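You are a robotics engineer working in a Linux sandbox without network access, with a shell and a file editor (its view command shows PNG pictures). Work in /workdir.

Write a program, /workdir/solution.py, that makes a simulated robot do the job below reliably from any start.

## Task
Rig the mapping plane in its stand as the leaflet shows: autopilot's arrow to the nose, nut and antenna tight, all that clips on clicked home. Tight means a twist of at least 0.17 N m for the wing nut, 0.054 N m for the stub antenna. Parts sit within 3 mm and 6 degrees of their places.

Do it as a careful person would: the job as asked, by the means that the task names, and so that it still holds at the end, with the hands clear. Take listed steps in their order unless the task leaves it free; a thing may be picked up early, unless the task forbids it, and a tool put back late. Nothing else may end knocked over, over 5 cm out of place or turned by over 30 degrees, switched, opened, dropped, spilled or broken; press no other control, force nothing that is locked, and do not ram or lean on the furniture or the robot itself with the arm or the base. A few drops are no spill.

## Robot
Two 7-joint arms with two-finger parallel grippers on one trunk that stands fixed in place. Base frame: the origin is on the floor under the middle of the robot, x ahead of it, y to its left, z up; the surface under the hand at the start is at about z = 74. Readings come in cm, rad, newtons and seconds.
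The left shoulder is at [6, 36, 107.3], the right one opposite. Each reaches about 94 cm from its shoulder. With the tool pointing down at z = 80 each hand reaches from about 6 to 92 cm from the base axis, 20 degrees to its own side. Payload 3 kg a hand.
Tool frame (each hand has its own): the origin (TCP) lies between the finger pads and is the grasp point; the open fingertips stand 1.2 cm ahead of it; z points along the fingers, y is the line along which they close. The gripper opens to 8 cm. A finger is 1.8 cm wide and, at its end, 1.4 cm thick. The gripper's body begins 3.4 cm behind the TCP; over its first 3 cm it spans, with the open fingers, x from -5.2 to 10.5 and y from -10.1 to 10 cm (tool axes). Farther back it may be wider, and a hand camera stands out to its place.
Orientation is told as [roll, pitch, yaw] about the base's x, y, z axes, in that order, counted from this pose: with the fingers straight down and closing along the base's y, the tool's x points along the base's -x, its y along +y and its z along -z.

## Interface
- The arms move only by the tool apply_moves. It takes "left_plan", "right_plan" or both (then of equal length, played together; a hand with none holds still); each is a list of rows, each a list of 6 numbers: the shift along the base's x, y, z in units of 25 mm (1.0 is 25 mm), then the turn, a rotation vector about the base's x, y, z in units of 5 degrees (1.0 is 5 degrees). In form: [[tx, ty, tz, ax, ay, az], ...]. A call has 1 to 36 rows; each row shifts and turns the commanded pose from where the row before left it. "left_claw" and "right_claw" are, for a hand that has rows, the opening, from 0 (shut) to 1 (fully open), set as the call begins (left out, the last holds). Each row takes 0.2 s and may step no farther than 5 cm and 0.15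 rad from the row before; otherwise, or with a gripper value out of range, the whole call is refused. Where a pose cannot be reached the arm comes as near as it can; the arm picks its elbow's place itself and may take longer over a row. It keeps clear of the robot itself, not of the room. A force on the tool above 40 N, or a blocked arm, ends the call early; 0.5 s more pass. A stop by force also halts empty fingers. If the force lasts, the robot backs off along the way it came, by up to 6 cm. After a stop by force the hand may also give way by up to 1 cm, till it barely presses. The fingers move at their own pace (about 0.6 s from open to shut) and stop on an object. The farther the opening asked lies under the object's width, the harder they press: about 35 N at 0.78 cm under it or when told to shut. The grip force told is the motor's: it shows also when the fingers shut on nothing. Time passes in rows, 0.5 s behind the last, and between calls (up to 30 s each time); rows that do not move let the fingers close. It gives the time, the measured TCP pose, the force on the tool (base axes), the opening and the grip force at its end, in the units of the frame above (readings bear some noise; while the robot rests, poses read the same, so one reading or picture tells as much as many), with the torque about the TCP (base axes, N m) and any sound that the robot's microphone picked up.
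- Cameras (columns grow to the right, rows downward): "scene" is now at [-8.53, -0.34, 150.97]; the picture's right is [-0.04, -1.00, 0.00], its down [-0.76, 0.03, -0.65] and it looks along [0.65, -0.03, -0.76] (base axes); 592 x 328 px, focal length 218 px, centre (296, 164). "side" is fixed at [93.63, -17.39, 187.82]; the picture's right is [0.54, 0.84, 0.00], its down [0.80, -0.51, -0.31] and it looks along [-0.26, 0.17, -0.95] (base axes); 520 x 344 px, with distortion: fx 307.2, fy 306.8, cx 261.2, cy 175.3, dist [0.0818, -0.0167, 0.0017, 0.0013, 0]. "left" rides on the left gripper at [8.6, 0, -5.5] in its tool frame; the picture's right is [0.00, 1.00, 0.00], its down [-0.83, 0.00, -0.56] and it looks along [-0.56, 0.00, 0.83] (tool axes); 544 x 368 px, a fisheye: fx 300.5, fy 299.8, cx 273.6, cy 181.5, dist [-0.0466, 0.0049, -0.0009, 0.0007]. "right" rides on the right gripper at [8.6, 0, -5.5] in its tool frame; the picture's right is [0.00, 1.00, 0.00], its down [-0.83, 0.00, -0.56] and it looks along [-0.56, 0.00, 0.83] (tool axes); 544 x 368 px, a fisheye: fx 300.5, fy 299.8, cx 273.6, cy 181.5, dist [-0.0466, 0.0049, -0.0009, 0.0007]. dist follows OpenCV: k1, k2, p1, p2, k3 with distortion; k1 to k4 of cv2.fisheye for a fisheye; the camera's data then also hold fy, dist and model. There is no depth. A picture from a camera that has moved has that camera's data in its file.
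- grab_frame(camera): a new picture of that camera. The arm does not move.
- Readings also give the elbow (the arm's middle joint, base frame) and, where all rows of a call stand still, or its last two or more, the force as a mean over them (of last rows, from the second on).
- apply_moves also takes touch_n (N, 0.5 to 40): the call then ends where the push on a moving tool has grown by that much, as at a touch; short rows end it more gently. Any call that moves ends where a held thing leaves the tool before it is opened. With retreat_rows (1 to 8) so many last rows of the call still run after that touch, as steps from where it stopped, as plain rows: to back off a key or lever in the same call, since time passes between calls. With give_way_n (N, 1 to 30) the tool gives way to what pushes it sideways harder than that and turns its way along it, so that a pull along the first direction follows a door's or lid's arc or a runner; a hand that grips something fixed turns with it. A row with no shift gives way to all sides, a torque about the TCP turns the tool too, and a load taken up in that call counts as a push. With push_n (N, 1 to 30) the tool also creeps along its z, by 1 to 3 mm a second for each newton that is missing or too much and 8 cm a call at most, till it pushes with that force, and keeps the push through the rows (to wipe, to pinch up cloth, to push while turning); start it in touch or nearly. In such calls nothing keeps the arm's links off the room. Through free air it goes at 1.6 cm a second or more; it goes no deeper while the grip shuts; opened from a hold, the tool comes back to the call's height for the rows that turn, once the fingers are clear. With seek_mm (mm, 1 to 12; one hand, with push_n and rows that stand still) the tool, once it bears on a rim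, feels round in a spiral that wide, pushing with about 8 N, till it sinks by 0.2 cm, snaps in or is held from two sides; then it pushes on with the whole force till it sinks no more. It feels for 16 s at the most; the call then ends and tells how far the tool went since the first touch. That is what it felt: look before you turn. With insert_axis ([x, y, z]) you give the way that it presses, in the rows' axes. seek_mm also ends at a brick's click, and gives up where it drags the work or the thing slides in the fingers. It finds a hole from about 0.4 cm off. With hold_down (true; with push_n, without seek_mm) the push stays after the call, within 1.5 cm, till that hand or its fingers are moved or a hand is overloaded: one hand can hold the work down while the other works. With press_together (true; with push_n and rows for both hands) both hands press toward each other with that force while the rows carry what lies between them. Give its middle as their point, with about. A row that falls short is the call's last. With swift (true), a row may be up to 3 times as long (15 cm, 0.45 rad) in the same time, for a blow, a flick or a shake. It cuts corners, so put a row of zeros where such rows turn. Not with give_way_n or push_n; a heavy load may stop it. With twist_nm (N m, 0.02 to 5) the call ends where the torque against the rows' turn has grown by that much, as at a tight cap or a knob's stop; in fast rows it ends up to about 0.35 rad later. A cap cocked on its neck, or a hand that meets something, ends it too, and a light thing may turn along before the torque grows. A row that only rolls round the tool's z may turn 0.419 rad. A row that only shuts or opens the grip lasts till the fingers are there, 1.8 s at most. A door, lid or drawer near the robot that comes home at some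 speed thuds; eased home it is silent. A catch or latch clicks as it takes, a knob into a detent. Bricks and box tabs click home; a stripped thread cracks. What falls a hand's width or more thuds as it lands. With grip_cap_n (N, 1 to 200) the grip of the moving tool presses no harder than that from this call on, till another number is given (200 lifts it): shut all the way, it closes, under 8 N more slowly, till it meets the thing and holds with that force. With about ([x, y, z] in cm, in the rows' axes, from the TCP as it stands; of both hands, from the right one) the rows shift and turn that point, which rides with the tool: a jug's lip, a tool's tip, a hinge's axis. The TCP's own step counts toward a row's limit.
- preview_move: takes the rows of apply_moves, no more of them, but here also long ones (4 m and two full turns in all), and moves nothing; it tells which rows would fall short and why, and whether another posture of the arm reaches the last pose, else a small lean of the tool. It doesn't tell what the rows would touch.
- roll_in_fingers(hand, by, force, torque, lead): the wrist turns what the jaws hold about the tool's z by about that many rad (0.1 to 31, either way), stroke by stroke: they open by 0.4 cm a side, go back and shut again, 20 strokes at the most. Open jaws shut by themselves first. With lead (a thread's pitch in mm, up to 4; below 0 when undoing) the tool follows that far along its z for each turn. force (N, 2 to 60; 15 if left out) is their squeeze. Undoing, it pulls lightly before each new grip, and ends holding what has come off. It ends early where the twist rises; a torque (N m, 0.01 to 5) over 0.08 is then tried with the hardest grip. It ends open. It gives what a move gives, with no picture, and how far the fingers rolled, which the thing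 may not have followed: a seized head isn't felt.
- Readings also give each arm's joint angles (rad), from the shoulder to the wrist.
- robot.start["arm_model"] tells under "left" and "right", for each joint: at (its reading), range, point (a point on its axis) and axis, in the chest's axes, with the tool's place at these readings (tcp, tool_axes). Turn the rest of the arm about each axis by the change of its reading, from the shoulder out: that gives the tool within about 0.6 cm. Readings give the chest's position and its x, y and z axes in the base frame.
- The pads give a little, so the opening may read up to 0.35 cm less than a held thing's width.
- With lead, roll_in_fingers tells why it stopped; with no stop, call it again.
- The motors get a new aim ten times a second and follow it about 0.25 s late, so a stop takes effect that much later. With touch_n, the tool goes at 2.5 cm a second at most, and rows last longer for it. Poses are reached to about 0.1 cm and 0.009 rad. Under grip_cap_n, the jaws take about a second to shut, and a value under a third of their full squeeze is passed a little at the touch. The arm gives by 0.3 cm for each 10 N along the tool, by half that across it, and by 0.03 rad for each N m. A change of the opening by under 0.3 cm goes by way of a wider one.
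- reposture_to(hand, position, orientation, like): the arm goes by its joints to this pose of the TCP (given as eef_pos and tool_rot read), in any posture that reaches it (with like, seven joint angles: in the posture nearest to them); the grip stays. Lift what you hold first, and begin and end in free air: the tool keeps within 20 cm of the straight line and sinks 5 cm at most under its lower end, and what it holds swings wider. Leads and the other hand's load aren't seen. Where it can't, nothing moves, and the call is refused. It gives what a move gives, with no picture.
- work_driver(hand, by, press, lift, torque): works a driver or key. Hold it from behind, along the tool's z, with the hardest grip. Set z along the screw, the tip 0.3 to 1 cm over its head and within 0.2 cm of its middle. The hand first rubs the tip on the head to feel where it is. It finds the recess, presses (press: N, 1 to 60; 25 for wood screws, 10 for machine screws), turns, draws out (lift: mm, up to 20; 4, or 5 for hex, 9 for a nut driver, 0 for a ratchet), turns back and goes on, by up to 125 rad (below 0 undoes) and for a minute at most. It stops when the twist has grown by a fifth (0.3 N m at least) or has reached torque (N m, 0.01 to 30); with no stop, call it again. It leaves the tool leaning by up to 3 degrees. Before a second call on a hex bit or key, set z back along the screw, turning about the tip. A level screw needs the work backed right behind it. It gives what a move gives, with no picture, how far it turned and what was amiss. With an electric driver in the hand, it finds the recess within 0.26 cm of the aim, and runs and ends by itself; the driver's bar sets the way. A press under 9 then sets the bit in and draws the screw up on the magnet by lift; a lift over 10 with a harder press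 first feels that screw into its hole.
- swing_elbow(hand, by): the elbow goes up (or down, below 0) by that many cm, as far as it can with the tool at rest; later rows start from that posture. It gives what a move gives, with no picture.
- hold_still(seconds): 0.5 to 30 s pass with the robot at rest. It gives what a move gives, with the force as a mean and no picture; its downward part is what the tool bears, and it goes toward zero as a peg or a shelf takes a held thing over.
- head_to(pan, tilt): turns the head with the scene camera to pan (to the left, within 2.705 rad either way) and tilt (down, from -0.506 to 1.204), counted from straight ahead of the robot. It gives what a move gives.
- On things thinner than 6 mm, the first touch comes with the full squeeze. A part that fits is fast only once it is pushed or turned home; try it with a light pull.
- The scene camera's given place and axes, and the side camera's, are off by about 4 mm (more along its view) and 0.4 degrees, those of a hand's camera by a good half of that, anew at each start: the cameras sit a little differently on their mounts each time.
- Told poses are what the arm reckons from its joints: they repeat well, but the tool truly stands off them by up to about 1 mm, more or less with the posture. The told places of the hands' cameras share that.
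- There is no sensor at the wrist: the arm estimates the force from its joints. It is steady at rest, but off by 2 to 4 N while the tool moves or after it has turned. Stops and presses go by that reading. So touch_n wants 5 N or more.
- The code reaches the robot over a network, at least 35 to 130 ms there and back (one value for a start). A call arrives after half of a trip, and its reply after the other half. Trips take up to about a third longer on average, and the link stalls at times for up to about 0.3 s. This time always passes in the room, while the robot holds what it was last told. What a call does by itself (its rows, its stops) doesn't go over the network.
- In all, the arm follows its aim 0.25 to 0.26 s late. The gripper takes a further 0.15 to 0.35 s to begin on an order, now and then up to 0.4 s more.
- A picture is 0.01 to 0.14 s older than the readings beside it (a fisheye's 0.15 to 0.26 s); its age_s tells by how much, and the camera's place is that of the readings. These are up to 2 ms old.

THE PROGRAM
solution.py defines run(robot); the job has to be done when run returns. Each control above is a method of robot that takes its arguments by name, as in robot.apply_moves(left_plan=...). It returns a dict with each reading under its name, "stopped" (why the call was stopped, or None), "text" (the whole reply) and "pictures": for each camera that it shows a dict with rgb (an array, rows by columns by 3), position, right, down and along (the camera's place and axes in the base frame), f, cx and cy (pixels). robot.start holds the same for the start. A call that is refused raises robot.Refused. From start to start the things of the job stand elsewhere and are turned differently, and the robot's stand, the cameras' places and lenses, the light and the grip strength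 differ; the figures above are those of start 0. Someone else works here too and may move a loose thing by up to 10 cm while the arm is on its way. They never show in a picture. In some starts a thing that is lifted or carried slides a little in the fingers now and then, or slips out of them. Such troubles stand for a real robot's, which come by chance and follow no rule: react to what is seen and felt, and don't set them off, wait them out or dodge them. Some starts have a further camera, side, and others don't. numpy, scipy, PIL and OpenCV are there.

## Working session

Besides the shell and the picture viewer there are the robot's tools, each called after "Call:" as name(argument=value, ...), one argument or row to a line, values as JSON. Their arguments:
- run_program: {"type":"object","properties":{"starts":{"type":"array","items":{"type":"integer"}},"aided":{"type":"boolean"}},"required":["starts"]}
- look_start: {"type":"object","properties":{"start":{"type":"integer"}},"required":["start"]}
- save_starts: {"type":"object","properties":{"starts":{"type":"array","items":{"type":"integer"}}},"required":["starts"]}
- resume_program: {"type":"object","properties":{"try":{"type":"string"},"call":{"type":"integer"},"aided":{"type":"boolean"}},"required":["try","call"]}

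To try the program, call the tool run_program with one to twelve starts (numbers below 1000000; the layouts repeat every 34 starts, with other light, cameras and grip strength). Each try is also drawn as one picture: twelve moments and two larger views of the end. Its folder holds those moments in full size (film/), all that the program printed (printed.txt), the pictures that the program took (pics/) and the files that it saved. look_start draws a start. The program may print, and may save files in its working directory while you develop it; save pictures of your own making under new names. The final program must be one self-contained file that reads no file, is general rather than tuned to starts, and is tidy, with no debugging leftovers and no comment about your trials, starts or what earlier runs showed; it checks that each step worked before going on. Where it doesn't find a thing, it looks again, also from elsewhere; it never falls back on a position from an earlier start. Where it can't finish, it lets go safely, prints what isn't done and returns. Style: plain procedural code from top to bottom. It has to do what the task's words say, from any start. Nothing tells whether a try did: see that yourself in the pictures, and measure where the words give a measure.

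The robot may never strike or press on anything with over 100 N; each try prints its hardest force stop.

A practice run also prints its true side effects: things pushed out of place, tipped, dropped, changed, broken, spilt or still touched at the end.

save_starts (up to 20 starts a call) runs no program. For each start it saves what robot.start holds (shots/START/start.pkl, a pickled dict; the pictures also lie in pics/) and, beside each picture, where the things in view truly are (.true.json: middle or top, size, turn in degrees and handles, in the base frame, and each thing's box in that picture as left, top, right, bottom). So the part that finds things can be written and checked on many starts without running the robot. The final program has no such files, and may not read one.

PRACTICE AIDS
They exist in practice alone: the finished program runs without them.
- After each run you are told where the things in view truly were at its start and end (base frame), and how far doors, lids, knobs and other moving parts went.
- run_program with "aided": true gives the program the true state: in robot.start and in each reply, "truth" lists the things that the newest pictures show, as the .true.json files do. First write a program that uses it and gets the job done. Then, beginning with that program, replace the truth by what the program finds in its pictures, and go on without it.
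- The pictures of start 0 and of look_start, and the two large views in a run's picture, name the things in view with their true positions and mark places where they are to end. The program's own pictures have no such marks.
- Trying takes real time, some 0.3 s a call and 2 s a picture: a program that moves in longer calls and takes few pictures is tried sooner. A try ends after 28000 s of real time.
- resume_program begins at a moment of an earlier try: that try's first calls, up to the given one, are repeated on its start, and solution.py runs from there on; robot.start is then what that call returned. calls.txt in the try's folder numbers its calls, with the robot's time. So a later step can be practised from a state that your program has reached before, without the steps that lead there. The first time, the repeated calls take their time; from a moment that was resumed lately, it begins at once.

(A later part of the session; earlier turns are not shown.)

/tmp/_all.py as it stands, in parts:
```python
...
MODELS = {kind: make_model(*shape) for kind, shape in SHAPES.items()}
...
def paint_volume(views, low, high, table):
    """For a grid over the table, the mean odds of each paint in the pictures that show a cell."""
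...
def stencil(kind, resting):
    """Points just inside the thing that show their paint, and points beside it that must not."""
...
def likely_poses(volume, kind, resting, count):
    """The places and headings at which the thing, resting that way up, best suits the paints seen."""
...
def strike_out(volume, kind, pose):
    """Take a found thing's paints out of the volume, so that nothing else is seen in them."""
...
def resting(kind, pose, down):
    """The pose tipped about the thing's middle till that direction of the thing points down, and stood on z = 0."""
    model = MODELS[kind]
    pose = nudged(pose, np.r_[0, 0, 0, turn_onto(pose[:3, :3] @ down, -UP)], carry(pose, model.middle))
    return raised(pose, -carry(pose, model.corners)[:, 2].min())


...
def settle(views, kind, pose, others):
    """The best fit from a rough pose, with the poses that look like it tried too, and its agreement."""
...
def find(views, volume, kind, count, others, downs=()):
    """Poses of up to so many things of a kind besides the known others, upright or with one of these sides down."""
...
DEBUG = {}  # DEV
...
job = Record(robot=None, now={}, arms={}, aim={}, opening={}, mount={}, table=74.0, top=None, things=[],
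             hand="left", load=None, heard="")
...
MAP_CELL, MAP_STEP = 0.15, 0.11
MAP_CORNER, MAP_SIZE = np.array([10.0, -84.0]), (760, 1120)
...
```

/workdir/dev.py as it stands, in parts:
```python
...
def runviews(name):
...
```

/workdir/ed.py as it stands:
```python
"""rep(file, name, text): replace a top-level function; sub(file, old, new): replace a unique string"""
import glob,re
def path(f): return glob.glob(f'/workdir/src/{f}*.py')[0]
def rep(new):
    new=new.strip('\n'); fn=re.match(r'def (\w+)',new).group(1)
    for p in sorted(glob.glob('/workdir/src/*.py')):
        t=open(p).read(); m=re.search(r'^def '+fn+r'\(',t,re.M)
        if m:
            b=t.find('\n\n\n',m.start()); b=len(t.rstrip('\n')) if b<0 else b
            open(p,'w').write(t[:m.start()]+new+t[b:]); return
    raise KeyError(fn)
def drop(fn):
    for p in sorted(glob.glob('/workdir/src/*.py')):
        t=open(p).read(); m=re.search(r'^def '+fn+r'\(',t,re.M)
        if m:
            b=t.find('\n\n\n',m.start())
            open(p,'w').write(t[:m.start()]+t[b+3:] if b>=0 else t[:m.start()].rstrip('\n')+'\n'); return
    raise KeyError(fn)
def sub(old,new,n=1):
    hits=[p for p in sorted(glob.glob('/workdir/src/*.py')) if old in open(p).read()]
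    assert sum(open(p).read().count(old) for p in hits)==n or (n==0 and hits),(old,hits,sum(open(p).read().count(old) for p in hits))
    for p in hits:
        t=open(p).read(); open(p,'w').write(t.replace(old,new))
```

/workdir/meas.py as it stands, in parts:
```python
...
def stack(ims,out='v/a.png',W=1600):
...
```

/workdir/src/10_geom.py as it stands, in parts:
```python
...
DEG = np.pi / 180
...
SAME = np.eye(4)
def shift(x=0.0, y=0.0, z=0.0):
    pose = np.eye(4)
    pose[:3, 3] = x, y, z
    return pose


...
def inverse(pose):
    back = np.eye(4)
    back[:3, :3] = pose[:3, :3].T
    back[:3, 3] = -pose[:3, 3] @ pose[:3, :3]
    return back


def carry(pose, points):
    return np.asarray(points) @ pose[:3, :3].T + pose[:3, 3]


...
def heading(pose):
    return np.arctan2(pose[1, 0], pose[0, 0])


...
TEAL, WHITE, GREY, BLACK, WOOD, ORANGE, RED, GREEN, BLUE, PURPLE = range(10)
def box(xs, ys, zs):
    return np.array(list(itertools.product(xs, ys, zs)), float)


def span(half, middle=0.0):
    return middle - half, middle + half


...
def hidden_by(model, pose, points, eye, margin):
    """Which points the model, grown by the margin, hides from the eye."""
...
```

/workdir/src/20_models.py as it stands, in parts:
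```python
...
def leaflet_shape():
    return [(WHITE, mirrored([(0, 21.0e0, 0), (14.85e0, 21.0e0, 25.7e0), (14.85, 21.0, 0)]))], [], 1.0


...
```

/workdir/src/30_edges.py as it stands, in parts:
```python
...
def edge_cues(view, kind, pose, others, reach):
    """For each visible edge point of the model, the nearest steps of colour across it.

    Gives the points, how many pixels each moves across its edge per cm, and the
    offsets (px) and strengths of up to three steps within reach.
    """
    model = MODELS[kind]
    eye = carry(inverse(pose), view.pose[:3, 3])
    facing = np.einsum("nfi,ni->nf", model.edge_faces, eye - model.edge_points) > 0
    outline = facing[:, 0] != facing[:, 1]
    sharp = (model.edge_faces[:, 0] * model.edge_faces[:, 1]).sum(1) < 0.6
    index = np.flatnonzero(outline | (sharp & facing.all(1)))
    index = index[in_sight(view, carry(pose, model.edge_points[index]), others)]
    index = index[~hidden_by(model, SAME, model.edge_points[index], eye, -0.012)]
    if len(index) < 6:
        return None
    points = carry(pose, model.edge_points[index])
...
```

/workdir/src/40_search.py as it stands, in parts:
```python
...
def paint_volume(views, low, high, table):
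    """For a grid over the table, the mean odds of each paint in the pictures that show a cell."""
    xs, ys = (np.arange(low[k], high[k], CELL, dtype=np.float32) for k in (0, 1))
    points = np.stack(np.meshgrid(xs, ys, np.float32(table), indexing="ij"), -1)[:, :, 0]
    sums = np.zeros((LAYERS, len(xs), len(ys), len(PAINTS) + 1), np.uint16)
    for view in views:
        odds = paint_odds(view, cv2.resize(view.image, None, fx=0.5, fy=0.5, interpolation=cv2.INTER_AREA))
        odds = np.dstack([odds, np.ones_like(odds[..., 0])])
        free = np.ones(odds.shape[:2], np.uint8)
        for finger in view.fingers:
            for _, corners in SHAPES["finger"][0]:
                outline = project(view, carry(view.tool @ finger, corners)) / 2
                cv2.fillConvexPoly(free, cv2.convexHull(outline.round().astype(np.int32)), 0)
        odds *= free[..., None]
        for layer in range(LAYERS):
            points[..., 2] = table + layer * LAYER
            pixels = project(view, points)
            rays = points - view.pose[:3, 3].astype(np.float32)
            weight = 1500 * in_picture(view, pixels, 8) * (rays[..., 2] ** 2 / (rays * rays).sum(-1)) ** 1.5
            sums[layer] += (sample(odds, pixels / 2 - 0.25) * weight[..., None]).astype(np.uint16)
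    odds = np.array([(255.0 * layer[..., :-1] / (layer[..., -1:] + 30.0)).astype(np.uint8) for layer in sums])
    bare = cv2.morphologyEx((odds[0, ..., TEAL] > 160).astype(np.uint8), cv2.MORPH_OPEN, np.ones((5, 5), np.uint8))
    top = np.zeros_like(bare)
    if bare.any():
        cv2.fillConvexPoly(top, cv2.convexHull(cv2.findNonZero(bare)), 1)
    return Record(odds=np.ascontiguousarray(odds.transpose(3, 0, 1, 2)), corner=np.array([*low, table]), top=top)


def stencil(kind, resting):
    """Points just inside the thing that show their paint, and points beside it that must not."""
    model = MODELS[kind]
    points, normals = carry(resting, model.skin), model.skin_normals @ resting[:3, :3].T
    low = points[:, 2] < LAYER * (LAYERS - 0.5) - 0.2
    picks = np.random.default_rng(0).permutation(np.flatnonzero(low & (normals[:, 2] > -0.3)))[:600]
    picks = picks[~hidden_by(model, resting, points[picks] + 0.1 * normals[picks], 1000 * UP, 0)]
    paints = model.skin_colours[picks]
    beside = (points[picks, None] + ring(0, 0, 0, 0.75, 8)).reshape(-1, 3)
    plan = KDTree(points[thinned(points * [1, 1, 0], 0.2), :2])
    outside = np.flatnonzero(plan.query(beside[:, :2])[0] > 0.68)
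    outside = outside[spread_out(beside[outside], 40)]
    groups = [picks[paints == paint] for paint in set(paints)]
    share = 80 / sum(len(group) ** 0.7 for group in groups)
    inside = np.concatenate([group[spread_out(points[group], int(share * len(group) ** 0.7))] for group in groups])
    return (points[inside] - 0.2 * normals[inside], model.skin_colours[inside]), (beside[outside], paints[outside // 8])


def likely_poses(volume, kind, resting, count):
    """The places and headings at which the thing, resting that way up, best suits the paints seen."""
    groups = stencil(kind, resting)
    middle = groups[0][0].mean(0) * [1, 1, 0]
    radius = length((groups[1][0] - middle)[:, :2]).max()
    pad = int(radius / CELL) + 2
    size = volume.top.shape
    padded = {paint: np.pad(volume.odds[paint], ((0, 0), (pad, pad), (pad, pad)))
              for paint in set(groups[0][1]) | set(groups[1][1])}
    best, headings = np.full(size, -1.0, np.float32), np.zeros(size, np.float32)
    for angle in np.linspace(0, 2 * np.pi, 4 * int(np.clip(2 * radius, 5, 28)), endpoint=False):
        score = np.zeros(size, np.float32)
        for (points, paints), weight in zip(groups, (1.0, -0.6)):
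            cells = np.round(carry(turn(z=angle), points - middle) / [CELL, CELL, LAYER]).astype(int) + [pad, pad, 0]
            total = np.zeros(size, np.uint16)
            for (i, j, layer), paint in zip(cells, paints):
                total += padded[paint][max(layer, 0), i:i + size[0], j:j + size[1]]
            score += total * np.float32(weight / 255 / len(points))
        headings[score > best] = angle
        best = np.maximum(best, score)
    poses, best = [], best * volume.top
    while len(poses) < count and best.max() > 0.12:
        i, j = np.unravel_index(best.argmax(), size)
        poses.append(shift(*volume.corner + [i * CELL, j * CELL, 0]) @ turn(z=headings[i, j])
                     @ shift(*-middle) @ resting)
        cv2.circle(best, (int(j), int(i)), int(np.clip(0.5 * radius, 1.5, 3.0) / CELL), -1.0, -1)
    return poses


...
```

View /workdir/v/a.png

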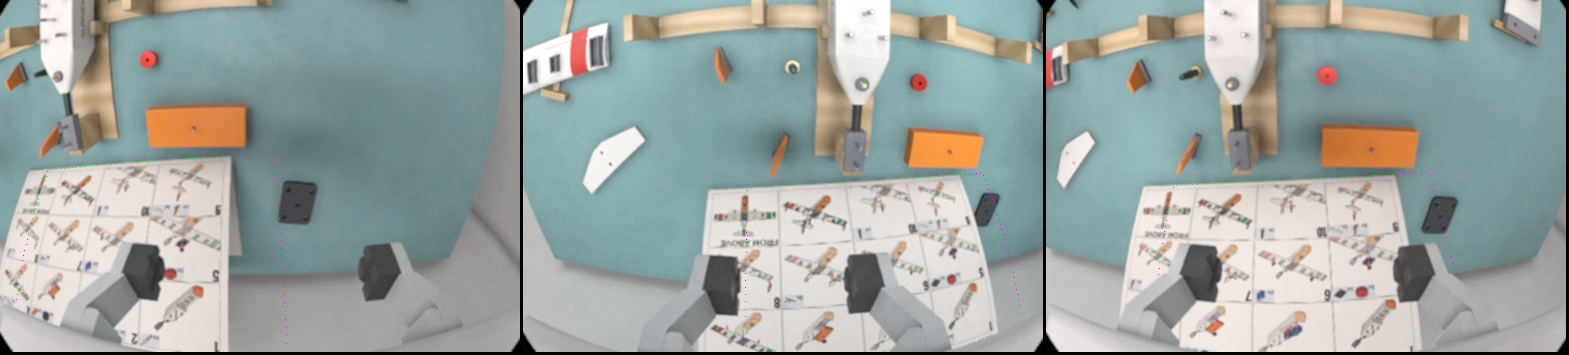

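```bash
cd /workdir && ls runs | tr '\n' ' '; ls *.py | tr '\n' ' '; cat > lf.py <<'EOF'
from dev import *
import dev
def surveys():
    for d in sorted(glob.glob('runs/00[89]_*')+glob.glob('runs/01*')):
        V=runviews(os.path.basename(d)); yield os.path.basename(d),[V[k] for k in range(1,13)]
if __name__=='__main__':
  ims=[]
  for n,views in surveys():
    if n not in ('008_start4','008_start0','008_start7'): continue
    vol=paint_volume(views, MAP_CORNER, MAP_CORNER + np.multiply(MAP_SIZE, MAP_CELL), job.table)
    for l in (0,6,12): ims.append(np.dstack([vol.odds[WHITE,l],vol.odds[TEAL,l]//2+vol.top*40,vol.odds[10,l]])[::-1,::-1])
  stack(ims,W=1300)
EOF
python lf.py
```

```text
003_start0 004_start0 005_start0 006_start1 006_start2 006_start3 006_start4 007_start0 007_start3 008_start0 008_start1 008_start25 008_start32 008_start4 008_start7 009_start0 009_start25 009_start34 010_start102 010_start136 010_start59 010_start68 010_start93 ba.py ba2.py build.py cam.py col.py col2.py crop.py d1.py d2.py d3.py d4.py dbg1.py dbg2.py dbg3.py dbg4.py dbg5.py dev.py devtail.py dims.py e1.py e2.py e3.py e4.py ed.py exp1.py leaf.py lf.py lt1.py lt2.py meas.py mkworld.py ov.py sh.py sim.py solution.py t1.py tr.py up.py 
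```

View /workdir/v/a.png

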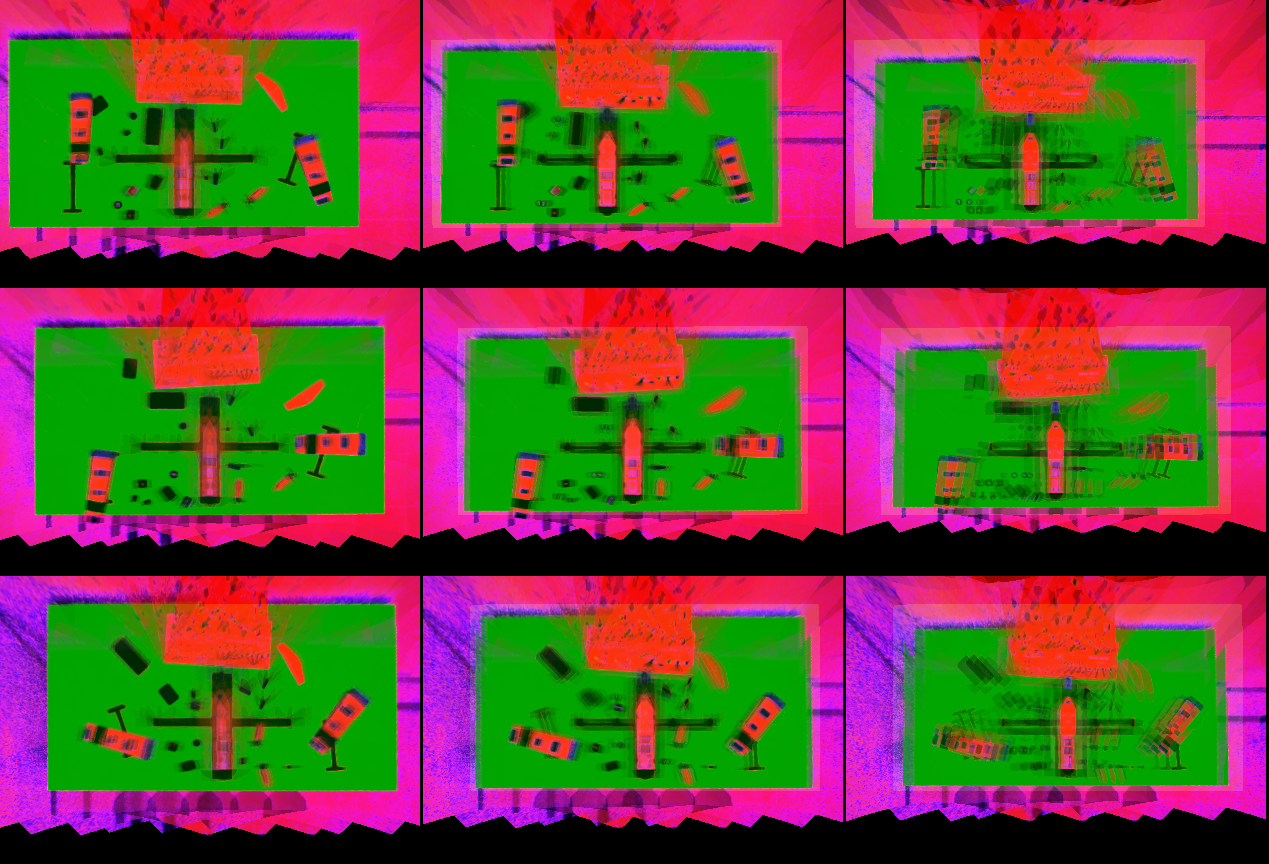

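```bash
cd /workdir && cat > e5.py <<'EOF'
from ed import *
sub('(14.85, 21.0, 0)]))], [], 1.0','(2.0, 21.0, 0)]))], [], 1.0')
sub('''    return Record(odds=np.ascontiguousarray(odds''','''    odds[..., WHITE] *= top
    return Record(odds=np.ascontiguousarray(odds''')
EOF
python e5.py; cat mkworld.py; cat > lf2.py <<'EOF'
from lf import *
for n,views in surveys():
    vol=paint_volume(views, MAP_CORNER, MAP_CORNER + np.multiply(MAP_SIZE, MAP_CELL), job.table)
    F=find(views,vol,'fuselage',1,[])[0]; oth=[('fuselage',F),('stand',F)]; strike_out(vol,'stand',F)
    L=find(views,vol,'leaflet',1,oth); print(n,DEBUG['fuselage'],DEBUG['leaflet'],(inverse(F)@L[0])[:3,3],round(heading(L[0])/DEG,1))
EOF
python lf2.py
```

```text
from dev import *
import dev
out={}
for s in range(34):
    st=pickle.load(open(f'shots/{s}/start.pkl','rb')); T=true_things(s)
    V=[mkview(dict(st['pictures'][h],hand=h,state=st)) for h in HANDS]
    for v in V: v.pose=v.tool@fit_mount([v],MOUNT)
    vol=paint_volume(V,(20,-72),(104,72),74); vol.top[:]=1; W=[]
    f=find(V,vol,'fuselage',1,[]) or find(V,vol,'stand',1,[])
    if not f: print(s,'no fuselage',DEBUG); continue
    W=[('fuselage',f[0]),('stand',f[0])]; strike_out(vol,'stand',f[0]); miss=[]
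    for k,n in KIT:
        ps=[p for kk,p,t in T if kk==k]
        if len(ps)<n:
            ps+=[p for p in find(V,vol,k,n,W) if all(length(p[:2,3]-q[:2,3])>2 for q in ps)][:n-len(ps)]
        if k=='leaflet' and not ps: ps=[f[0]@shift(23)]
        for p in ps: strike_out(vol,k,p)
        W+=[(k,p) for p in ps]; miss+=[k]*(n-len(ps))
    out[s]=W; L=inverse(f[0])@W[2][1]
    print(s,f[0][:2,3].round(),round(heading(f[0])/DEG),L[:2,3].round(),round(heading(L)/DEG),*miss,end=' | ')
pickle.dump(out,open('worlds.pkl','wb'))Traceback (most recent call last):
  File "/workdir/lf2.py", line 5, in <module>
    L=find(views,vol,'leaflet',1,oth); print(n,DEBUG['fuselage'],DEBUG['leaflet'],(inverse(F)@L[0])[:3,3],round(heading(L[0])/DEG,1))
                                                                                              ~^^^
IndexError: list index out of range
```

```bash
cd /workdir && cat > lf3.py <<'EOF'
from lf import *
g=stencil('leaflet',SAME); print(g[0][0].round().tolist()[:30]); print(g[1][0].round().tolist())
for n,views in surveys():
    vol=paint_volume(views, MAP_CORNER, MAP_CORNER + np.multiply(MAP_SIZE, MAP_CELL), job.table)
    F=find(views,vol,'fuselage',1,[])[0]; oth=[('fuselage',F),('stand',F)]; strike_out(vol,'stand',F)
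    for s in likely_poses(vol,'leaflet',SAME,4):
        sc,p=settle(views,'leaflet',s,oth); print(s[:3,3],round(heading(s)/DEG),'->',round(sc,2),p[:3,3],round(heading(p)/DEG))
    break
EOF
python lf3.py
```

```text
[[6.0, 21.0, 8.0], [1.0, -21.0, 0.0], [1.0, 1.0, 1.0], [5.0, -11.0, 8.0], [1.0, 13.0, 1.0], [5.0, 8.0, 8.0], [0.0, -9.0, 0.0], [6.0, -21.0, 8.0], [5.0, -1.0, 8.0], [1.0, 21.0, 1.0], [2.0, -15.0, 3.0], [4.0, 14.0, 7.0], [2.0, 7.0, 3.0], [3.0, -6.0, 5.0], [3.0, 2.0, 5.0], [4.0, -17.0, 7.0], [3.0, 18.0, 4.0], [1.0, -4.0, 1.0], [3.0, -20.0, 5.0], [3.0, 11.0, 5.0], [2.0, -10.0, 4.0], [5.0, -7.0, 8.0], [0.0, -17.0, 0.0], [0.0, 17.0, 0.0], [2.0, -2.0, 3.0], [0.0, 4.0, 0.0], [2.0, 14.0, 4.0], [5.0, 4.0, 8.0], [3.0, 21.0, 6.0], [0.0, 9.0, 0.0]]
[[6.0, 22.0, 8.0], [1.0, -22.0, 0.0], [-1.0, 0.0, 0.0], [-1.0, 19.0, 0.0], [6.0, -22.0, 8.0], [3.0, 22.0, 3.0], [3.0, -22.0, 4.0], [1.0, 22.0, 1.0], [3.0, 22.0, 6.0], [4.0, -22.0, 7.0], [2.0, -22.0, 3.0], [5.0, 22.0, 7.0], [2.0, 22.0, 4.0], [3.0, -22.0, 1.0], [2.0, 22.0, 2.0], [5.0, -22.0, 8.0], [3.0, -22.0, 6.0], [2.0, -22.0, 4.0], [3.0, -22.0, 3.0], [5.0, -22.0, 6.0], [2.0, 22.0, 1.0], [4.0, -22.0, 5.0], [3.0, 22.0, 4.0], [2.0, -22.0, 1.0], [3.0, 22.0, 2.0], [3.0, 22.0, 5.0], [5.0, -22.0, 7.0], [2.0, 22.0, 2.0], [-1.0, 20.0, 0.0], [4.0, -22.0, 6.0], [2.0, -22.0, 2.0], [4.0, -22.0, 8.0], [1.0, -22.0, 1.0], [4.0, 22.0, 5.0], [3.0, -22.0, 4.0], [2.0, -22.0, 3.0], [2.0, -22.0, 2.0], [4.0, -22.0, 6.0], [3.0, -22.0, 5.0], [5.0, -22.0, 7.0]]
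[94.334 12.261 74.   ] 39 -> 0.23 [95.214 11.699 74.066] 39
[95.458  9.56  74.   ] -135 -> 0.26 [95.366  9.847 74.018] -137
[53.928 80.3   74.   ] -90 -> 0.3 [54.502 81.91  74.018] -90
[95.453 16.035 74.   ] 132 -> 0.14 [95.276 15.79  74.054] 133
```

```bash
cd /workdir && cat > e6.py <<'EOF'
from ed import *
sub('(2.0, 21.0, 0)]))], [], 1.0','(14.85, 21.0, 0)]))], [], 1.0')
sub('''    odds[..., WHITE] *= top
''','')
sub('''    model = MODELS[kind]
    points, normals = carry(resting, model.skin), model.skin_normals @ resting[:3, :3].T
''','''    if kind == "leaflet":
        sheet = box((1, 3), np.linspace(-20.3, 20.3, 20), [0])
        table = np.vstack([box([-1], np.linspace(-20, 20, 20), [0]), box(range(8), span(21.8), [0])])
        return ((np.vstack([sheet, table]), np.repeat([WHITE, TEAL], [len(sheet), len(table)])),
                (table, np.full(len(table), WHITE)))
    model = MODELS[kind]
    points, normals = carry(stance, model.skin), model.skin_normals @ stance[:3, :3].T
''')
sub('def stencil(kind, resting):','def stencil(kind, stance):')
sub('hidden_by(model, resting, points','hidden_by(model, stance, points')
sub('def likely_poses(volume, kind, resting, count):','def likely_poses(volume, kind, stance, count):')
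sub('stencil(kind, resting)','stencil(kind, stance)')
sub('@ shift(*-middle) @ resting)','@ shift(*-middle) @ stance)')
EOF
python e6.py; python lf2.py
```

```text
008_start0 [0.8] [0.84] [21.799 -2.027  0.387] -1.3
008_start1 [0.76] [0.87] [24.499 -3.408  0.211] -0.2
008_start25 [0.8] [0.9] [23.79  -4.238  0.474] 1.3
008_start32 [0.75] [0.88] [25.541 -1.348  0.2  ] 1.4
008_start4 [0.75] [0.83] [23.908  0.677  0.2  ] 3.3
008_start7 [0.71] [0.75] [22.184  2.183  0.458] -3.5
009_start0 [0.79] [0.86] [21.828 -1.986  0.366] -1.2
009_start25 [0.8] [0.89] [23.74  -4.263  0.433] 1.3
009_start34 [0.77] [0.85] [21.831 -2.012  0.195] -1.3
010_start102 [0.8] [0.85] [21.787 -2.094  0.215] -1.2
010_start136 [0.79] [0.77] [21.853 -1.907  0.38 ] -1.5
010_start59 [0.71] [0.76] [23.846 -4.23  -0.013] 1.8
010_start68 [0.72] [0.84] [21.736 -1.844  0.278] -1.2
010_start93 [0.72] [0.88] [23.756 -4.214  0.259] 1.4
```

```bash
cd /workdir && grep -h "^in hand" runs/008_*/log.txt | python -c "
import sys,re
R={}
for l in sys.stdin:
    k=l[8:l.index(' wide')]; R.setdefault(k,[]).append(float(re.findall(r'-?\d+\.\d+',l)[-1]))
for k in R: print(k,sorted(R[k])[:4],len(R[k]))
"; grep -h -A12 "^slide" runs/008_*/log.txt | cut -c1-170 | head -16; grep -h "stopped\|left the tool" runs/008_*/log.txt | grep -v "roll_in" | cut -c1-250 | head
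```

```text
battery [0.48, 0.58, 0.86, 0.91] 12
camera [0.72, 0.73, 0.73, 0.75] 15
autopilot [0.78, 0.8, 0.8, 0.8] 13
hatch [0.78, 0.78, 0.86, 0.86] 12
gps [0.76, 0.84, 0.91, 0.91] 12
green wing [0.69, 0.71, 0.72, 0.73] 13
winglet [0.6, 0.62, 0.65, 0.66] 28
antenna [0.91, 0.92, 0.93, 0.93] 17
red wing [0.64, 0.7, 0.7, 0.71] 13
clamp [0.33, 0.45, 0.51, 0.67] 14
nut [0.9, 0.94, 0.94, 0.96] 16
servo [0.48, 0.49, 0.52, 0.56] 30
pod [0.37, 0.42, 0.45, 0.47] 30
fin [0.73, 0.8, 0.81, 0.81] 18
tailplane [0.52, 0.54, 0.55, 0.63] 16
slide hatch left [-2.60 1.50 0.00] tilt 0.00
  #93 155s l 8 claw=0.0 [78.21 19.03 89.61] F [-0.1 2.4 1.4] w 0.00 T 0.13
  view 33
refit hatch [0.04 -0.02 -0.03] [-0.02 0.09 0.06] 0.90
  #95 157s l 6 [78.23 19.04 80.57] F [-0.2 1.4 0.4] w 0.00 T 0.09
  view 34
refit hatch [0.01 0.03 -0.04] [-0.04 0.15 0.01] 0.86
  #97 158s l 3 [78.25 19.03 78.16] F [-2.0 2.5 1.0] w 0.00 T 0.15
  #98 161s l 10 touch_n=6 [78.30 19.05 77.66] F [1.1 2.2 -1.0] w 0.00 T -0.10 | row 10 (left): touch
  #99 163s l 9 push_n=7 [75.82 20.44 77.69] F [4.7 -3.4 6.5] w 0.00 T -0.09
  #100 165s l 6 claw=1.0 [75.67 20.62 89.12] F [1.5 0.6 -2.1] w 8.00 T 0.02
  view 35
refit hatch [0.31 -0.17 0.01] [0.00 0.07 -0.07] 0.91
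--
slide clamp left [-7.79 4.50 0.00] tilt 32.00
  #233 402s r 18 [36.86 -50.12 112.00] F [0.1 3.3 0.6] w 2.98 T 0.07
  #48 70s r 30 [52.13 17.71 88.18] F [-0.3 -0.1 -1.3] w 0.00 T -0.07 | row 7 (right): the held thing left the tool; the commanded pose is now the measured one
TROUBLE stopped in row 7 (right hand): the held thing left the tool; the commanded pose is now the measured one
  #152 255s l 12 [74.01 35.97 87.97] F [0.8 0.1 0.4] w 0.00 T 0.06 | heard: thud row 12 (left): the held thing left the tool; the commanded pose is now the measured one
TROUBLE stopped in row 12 (left hand): the held thing left the tool; the commanded pose is now the measured one
```

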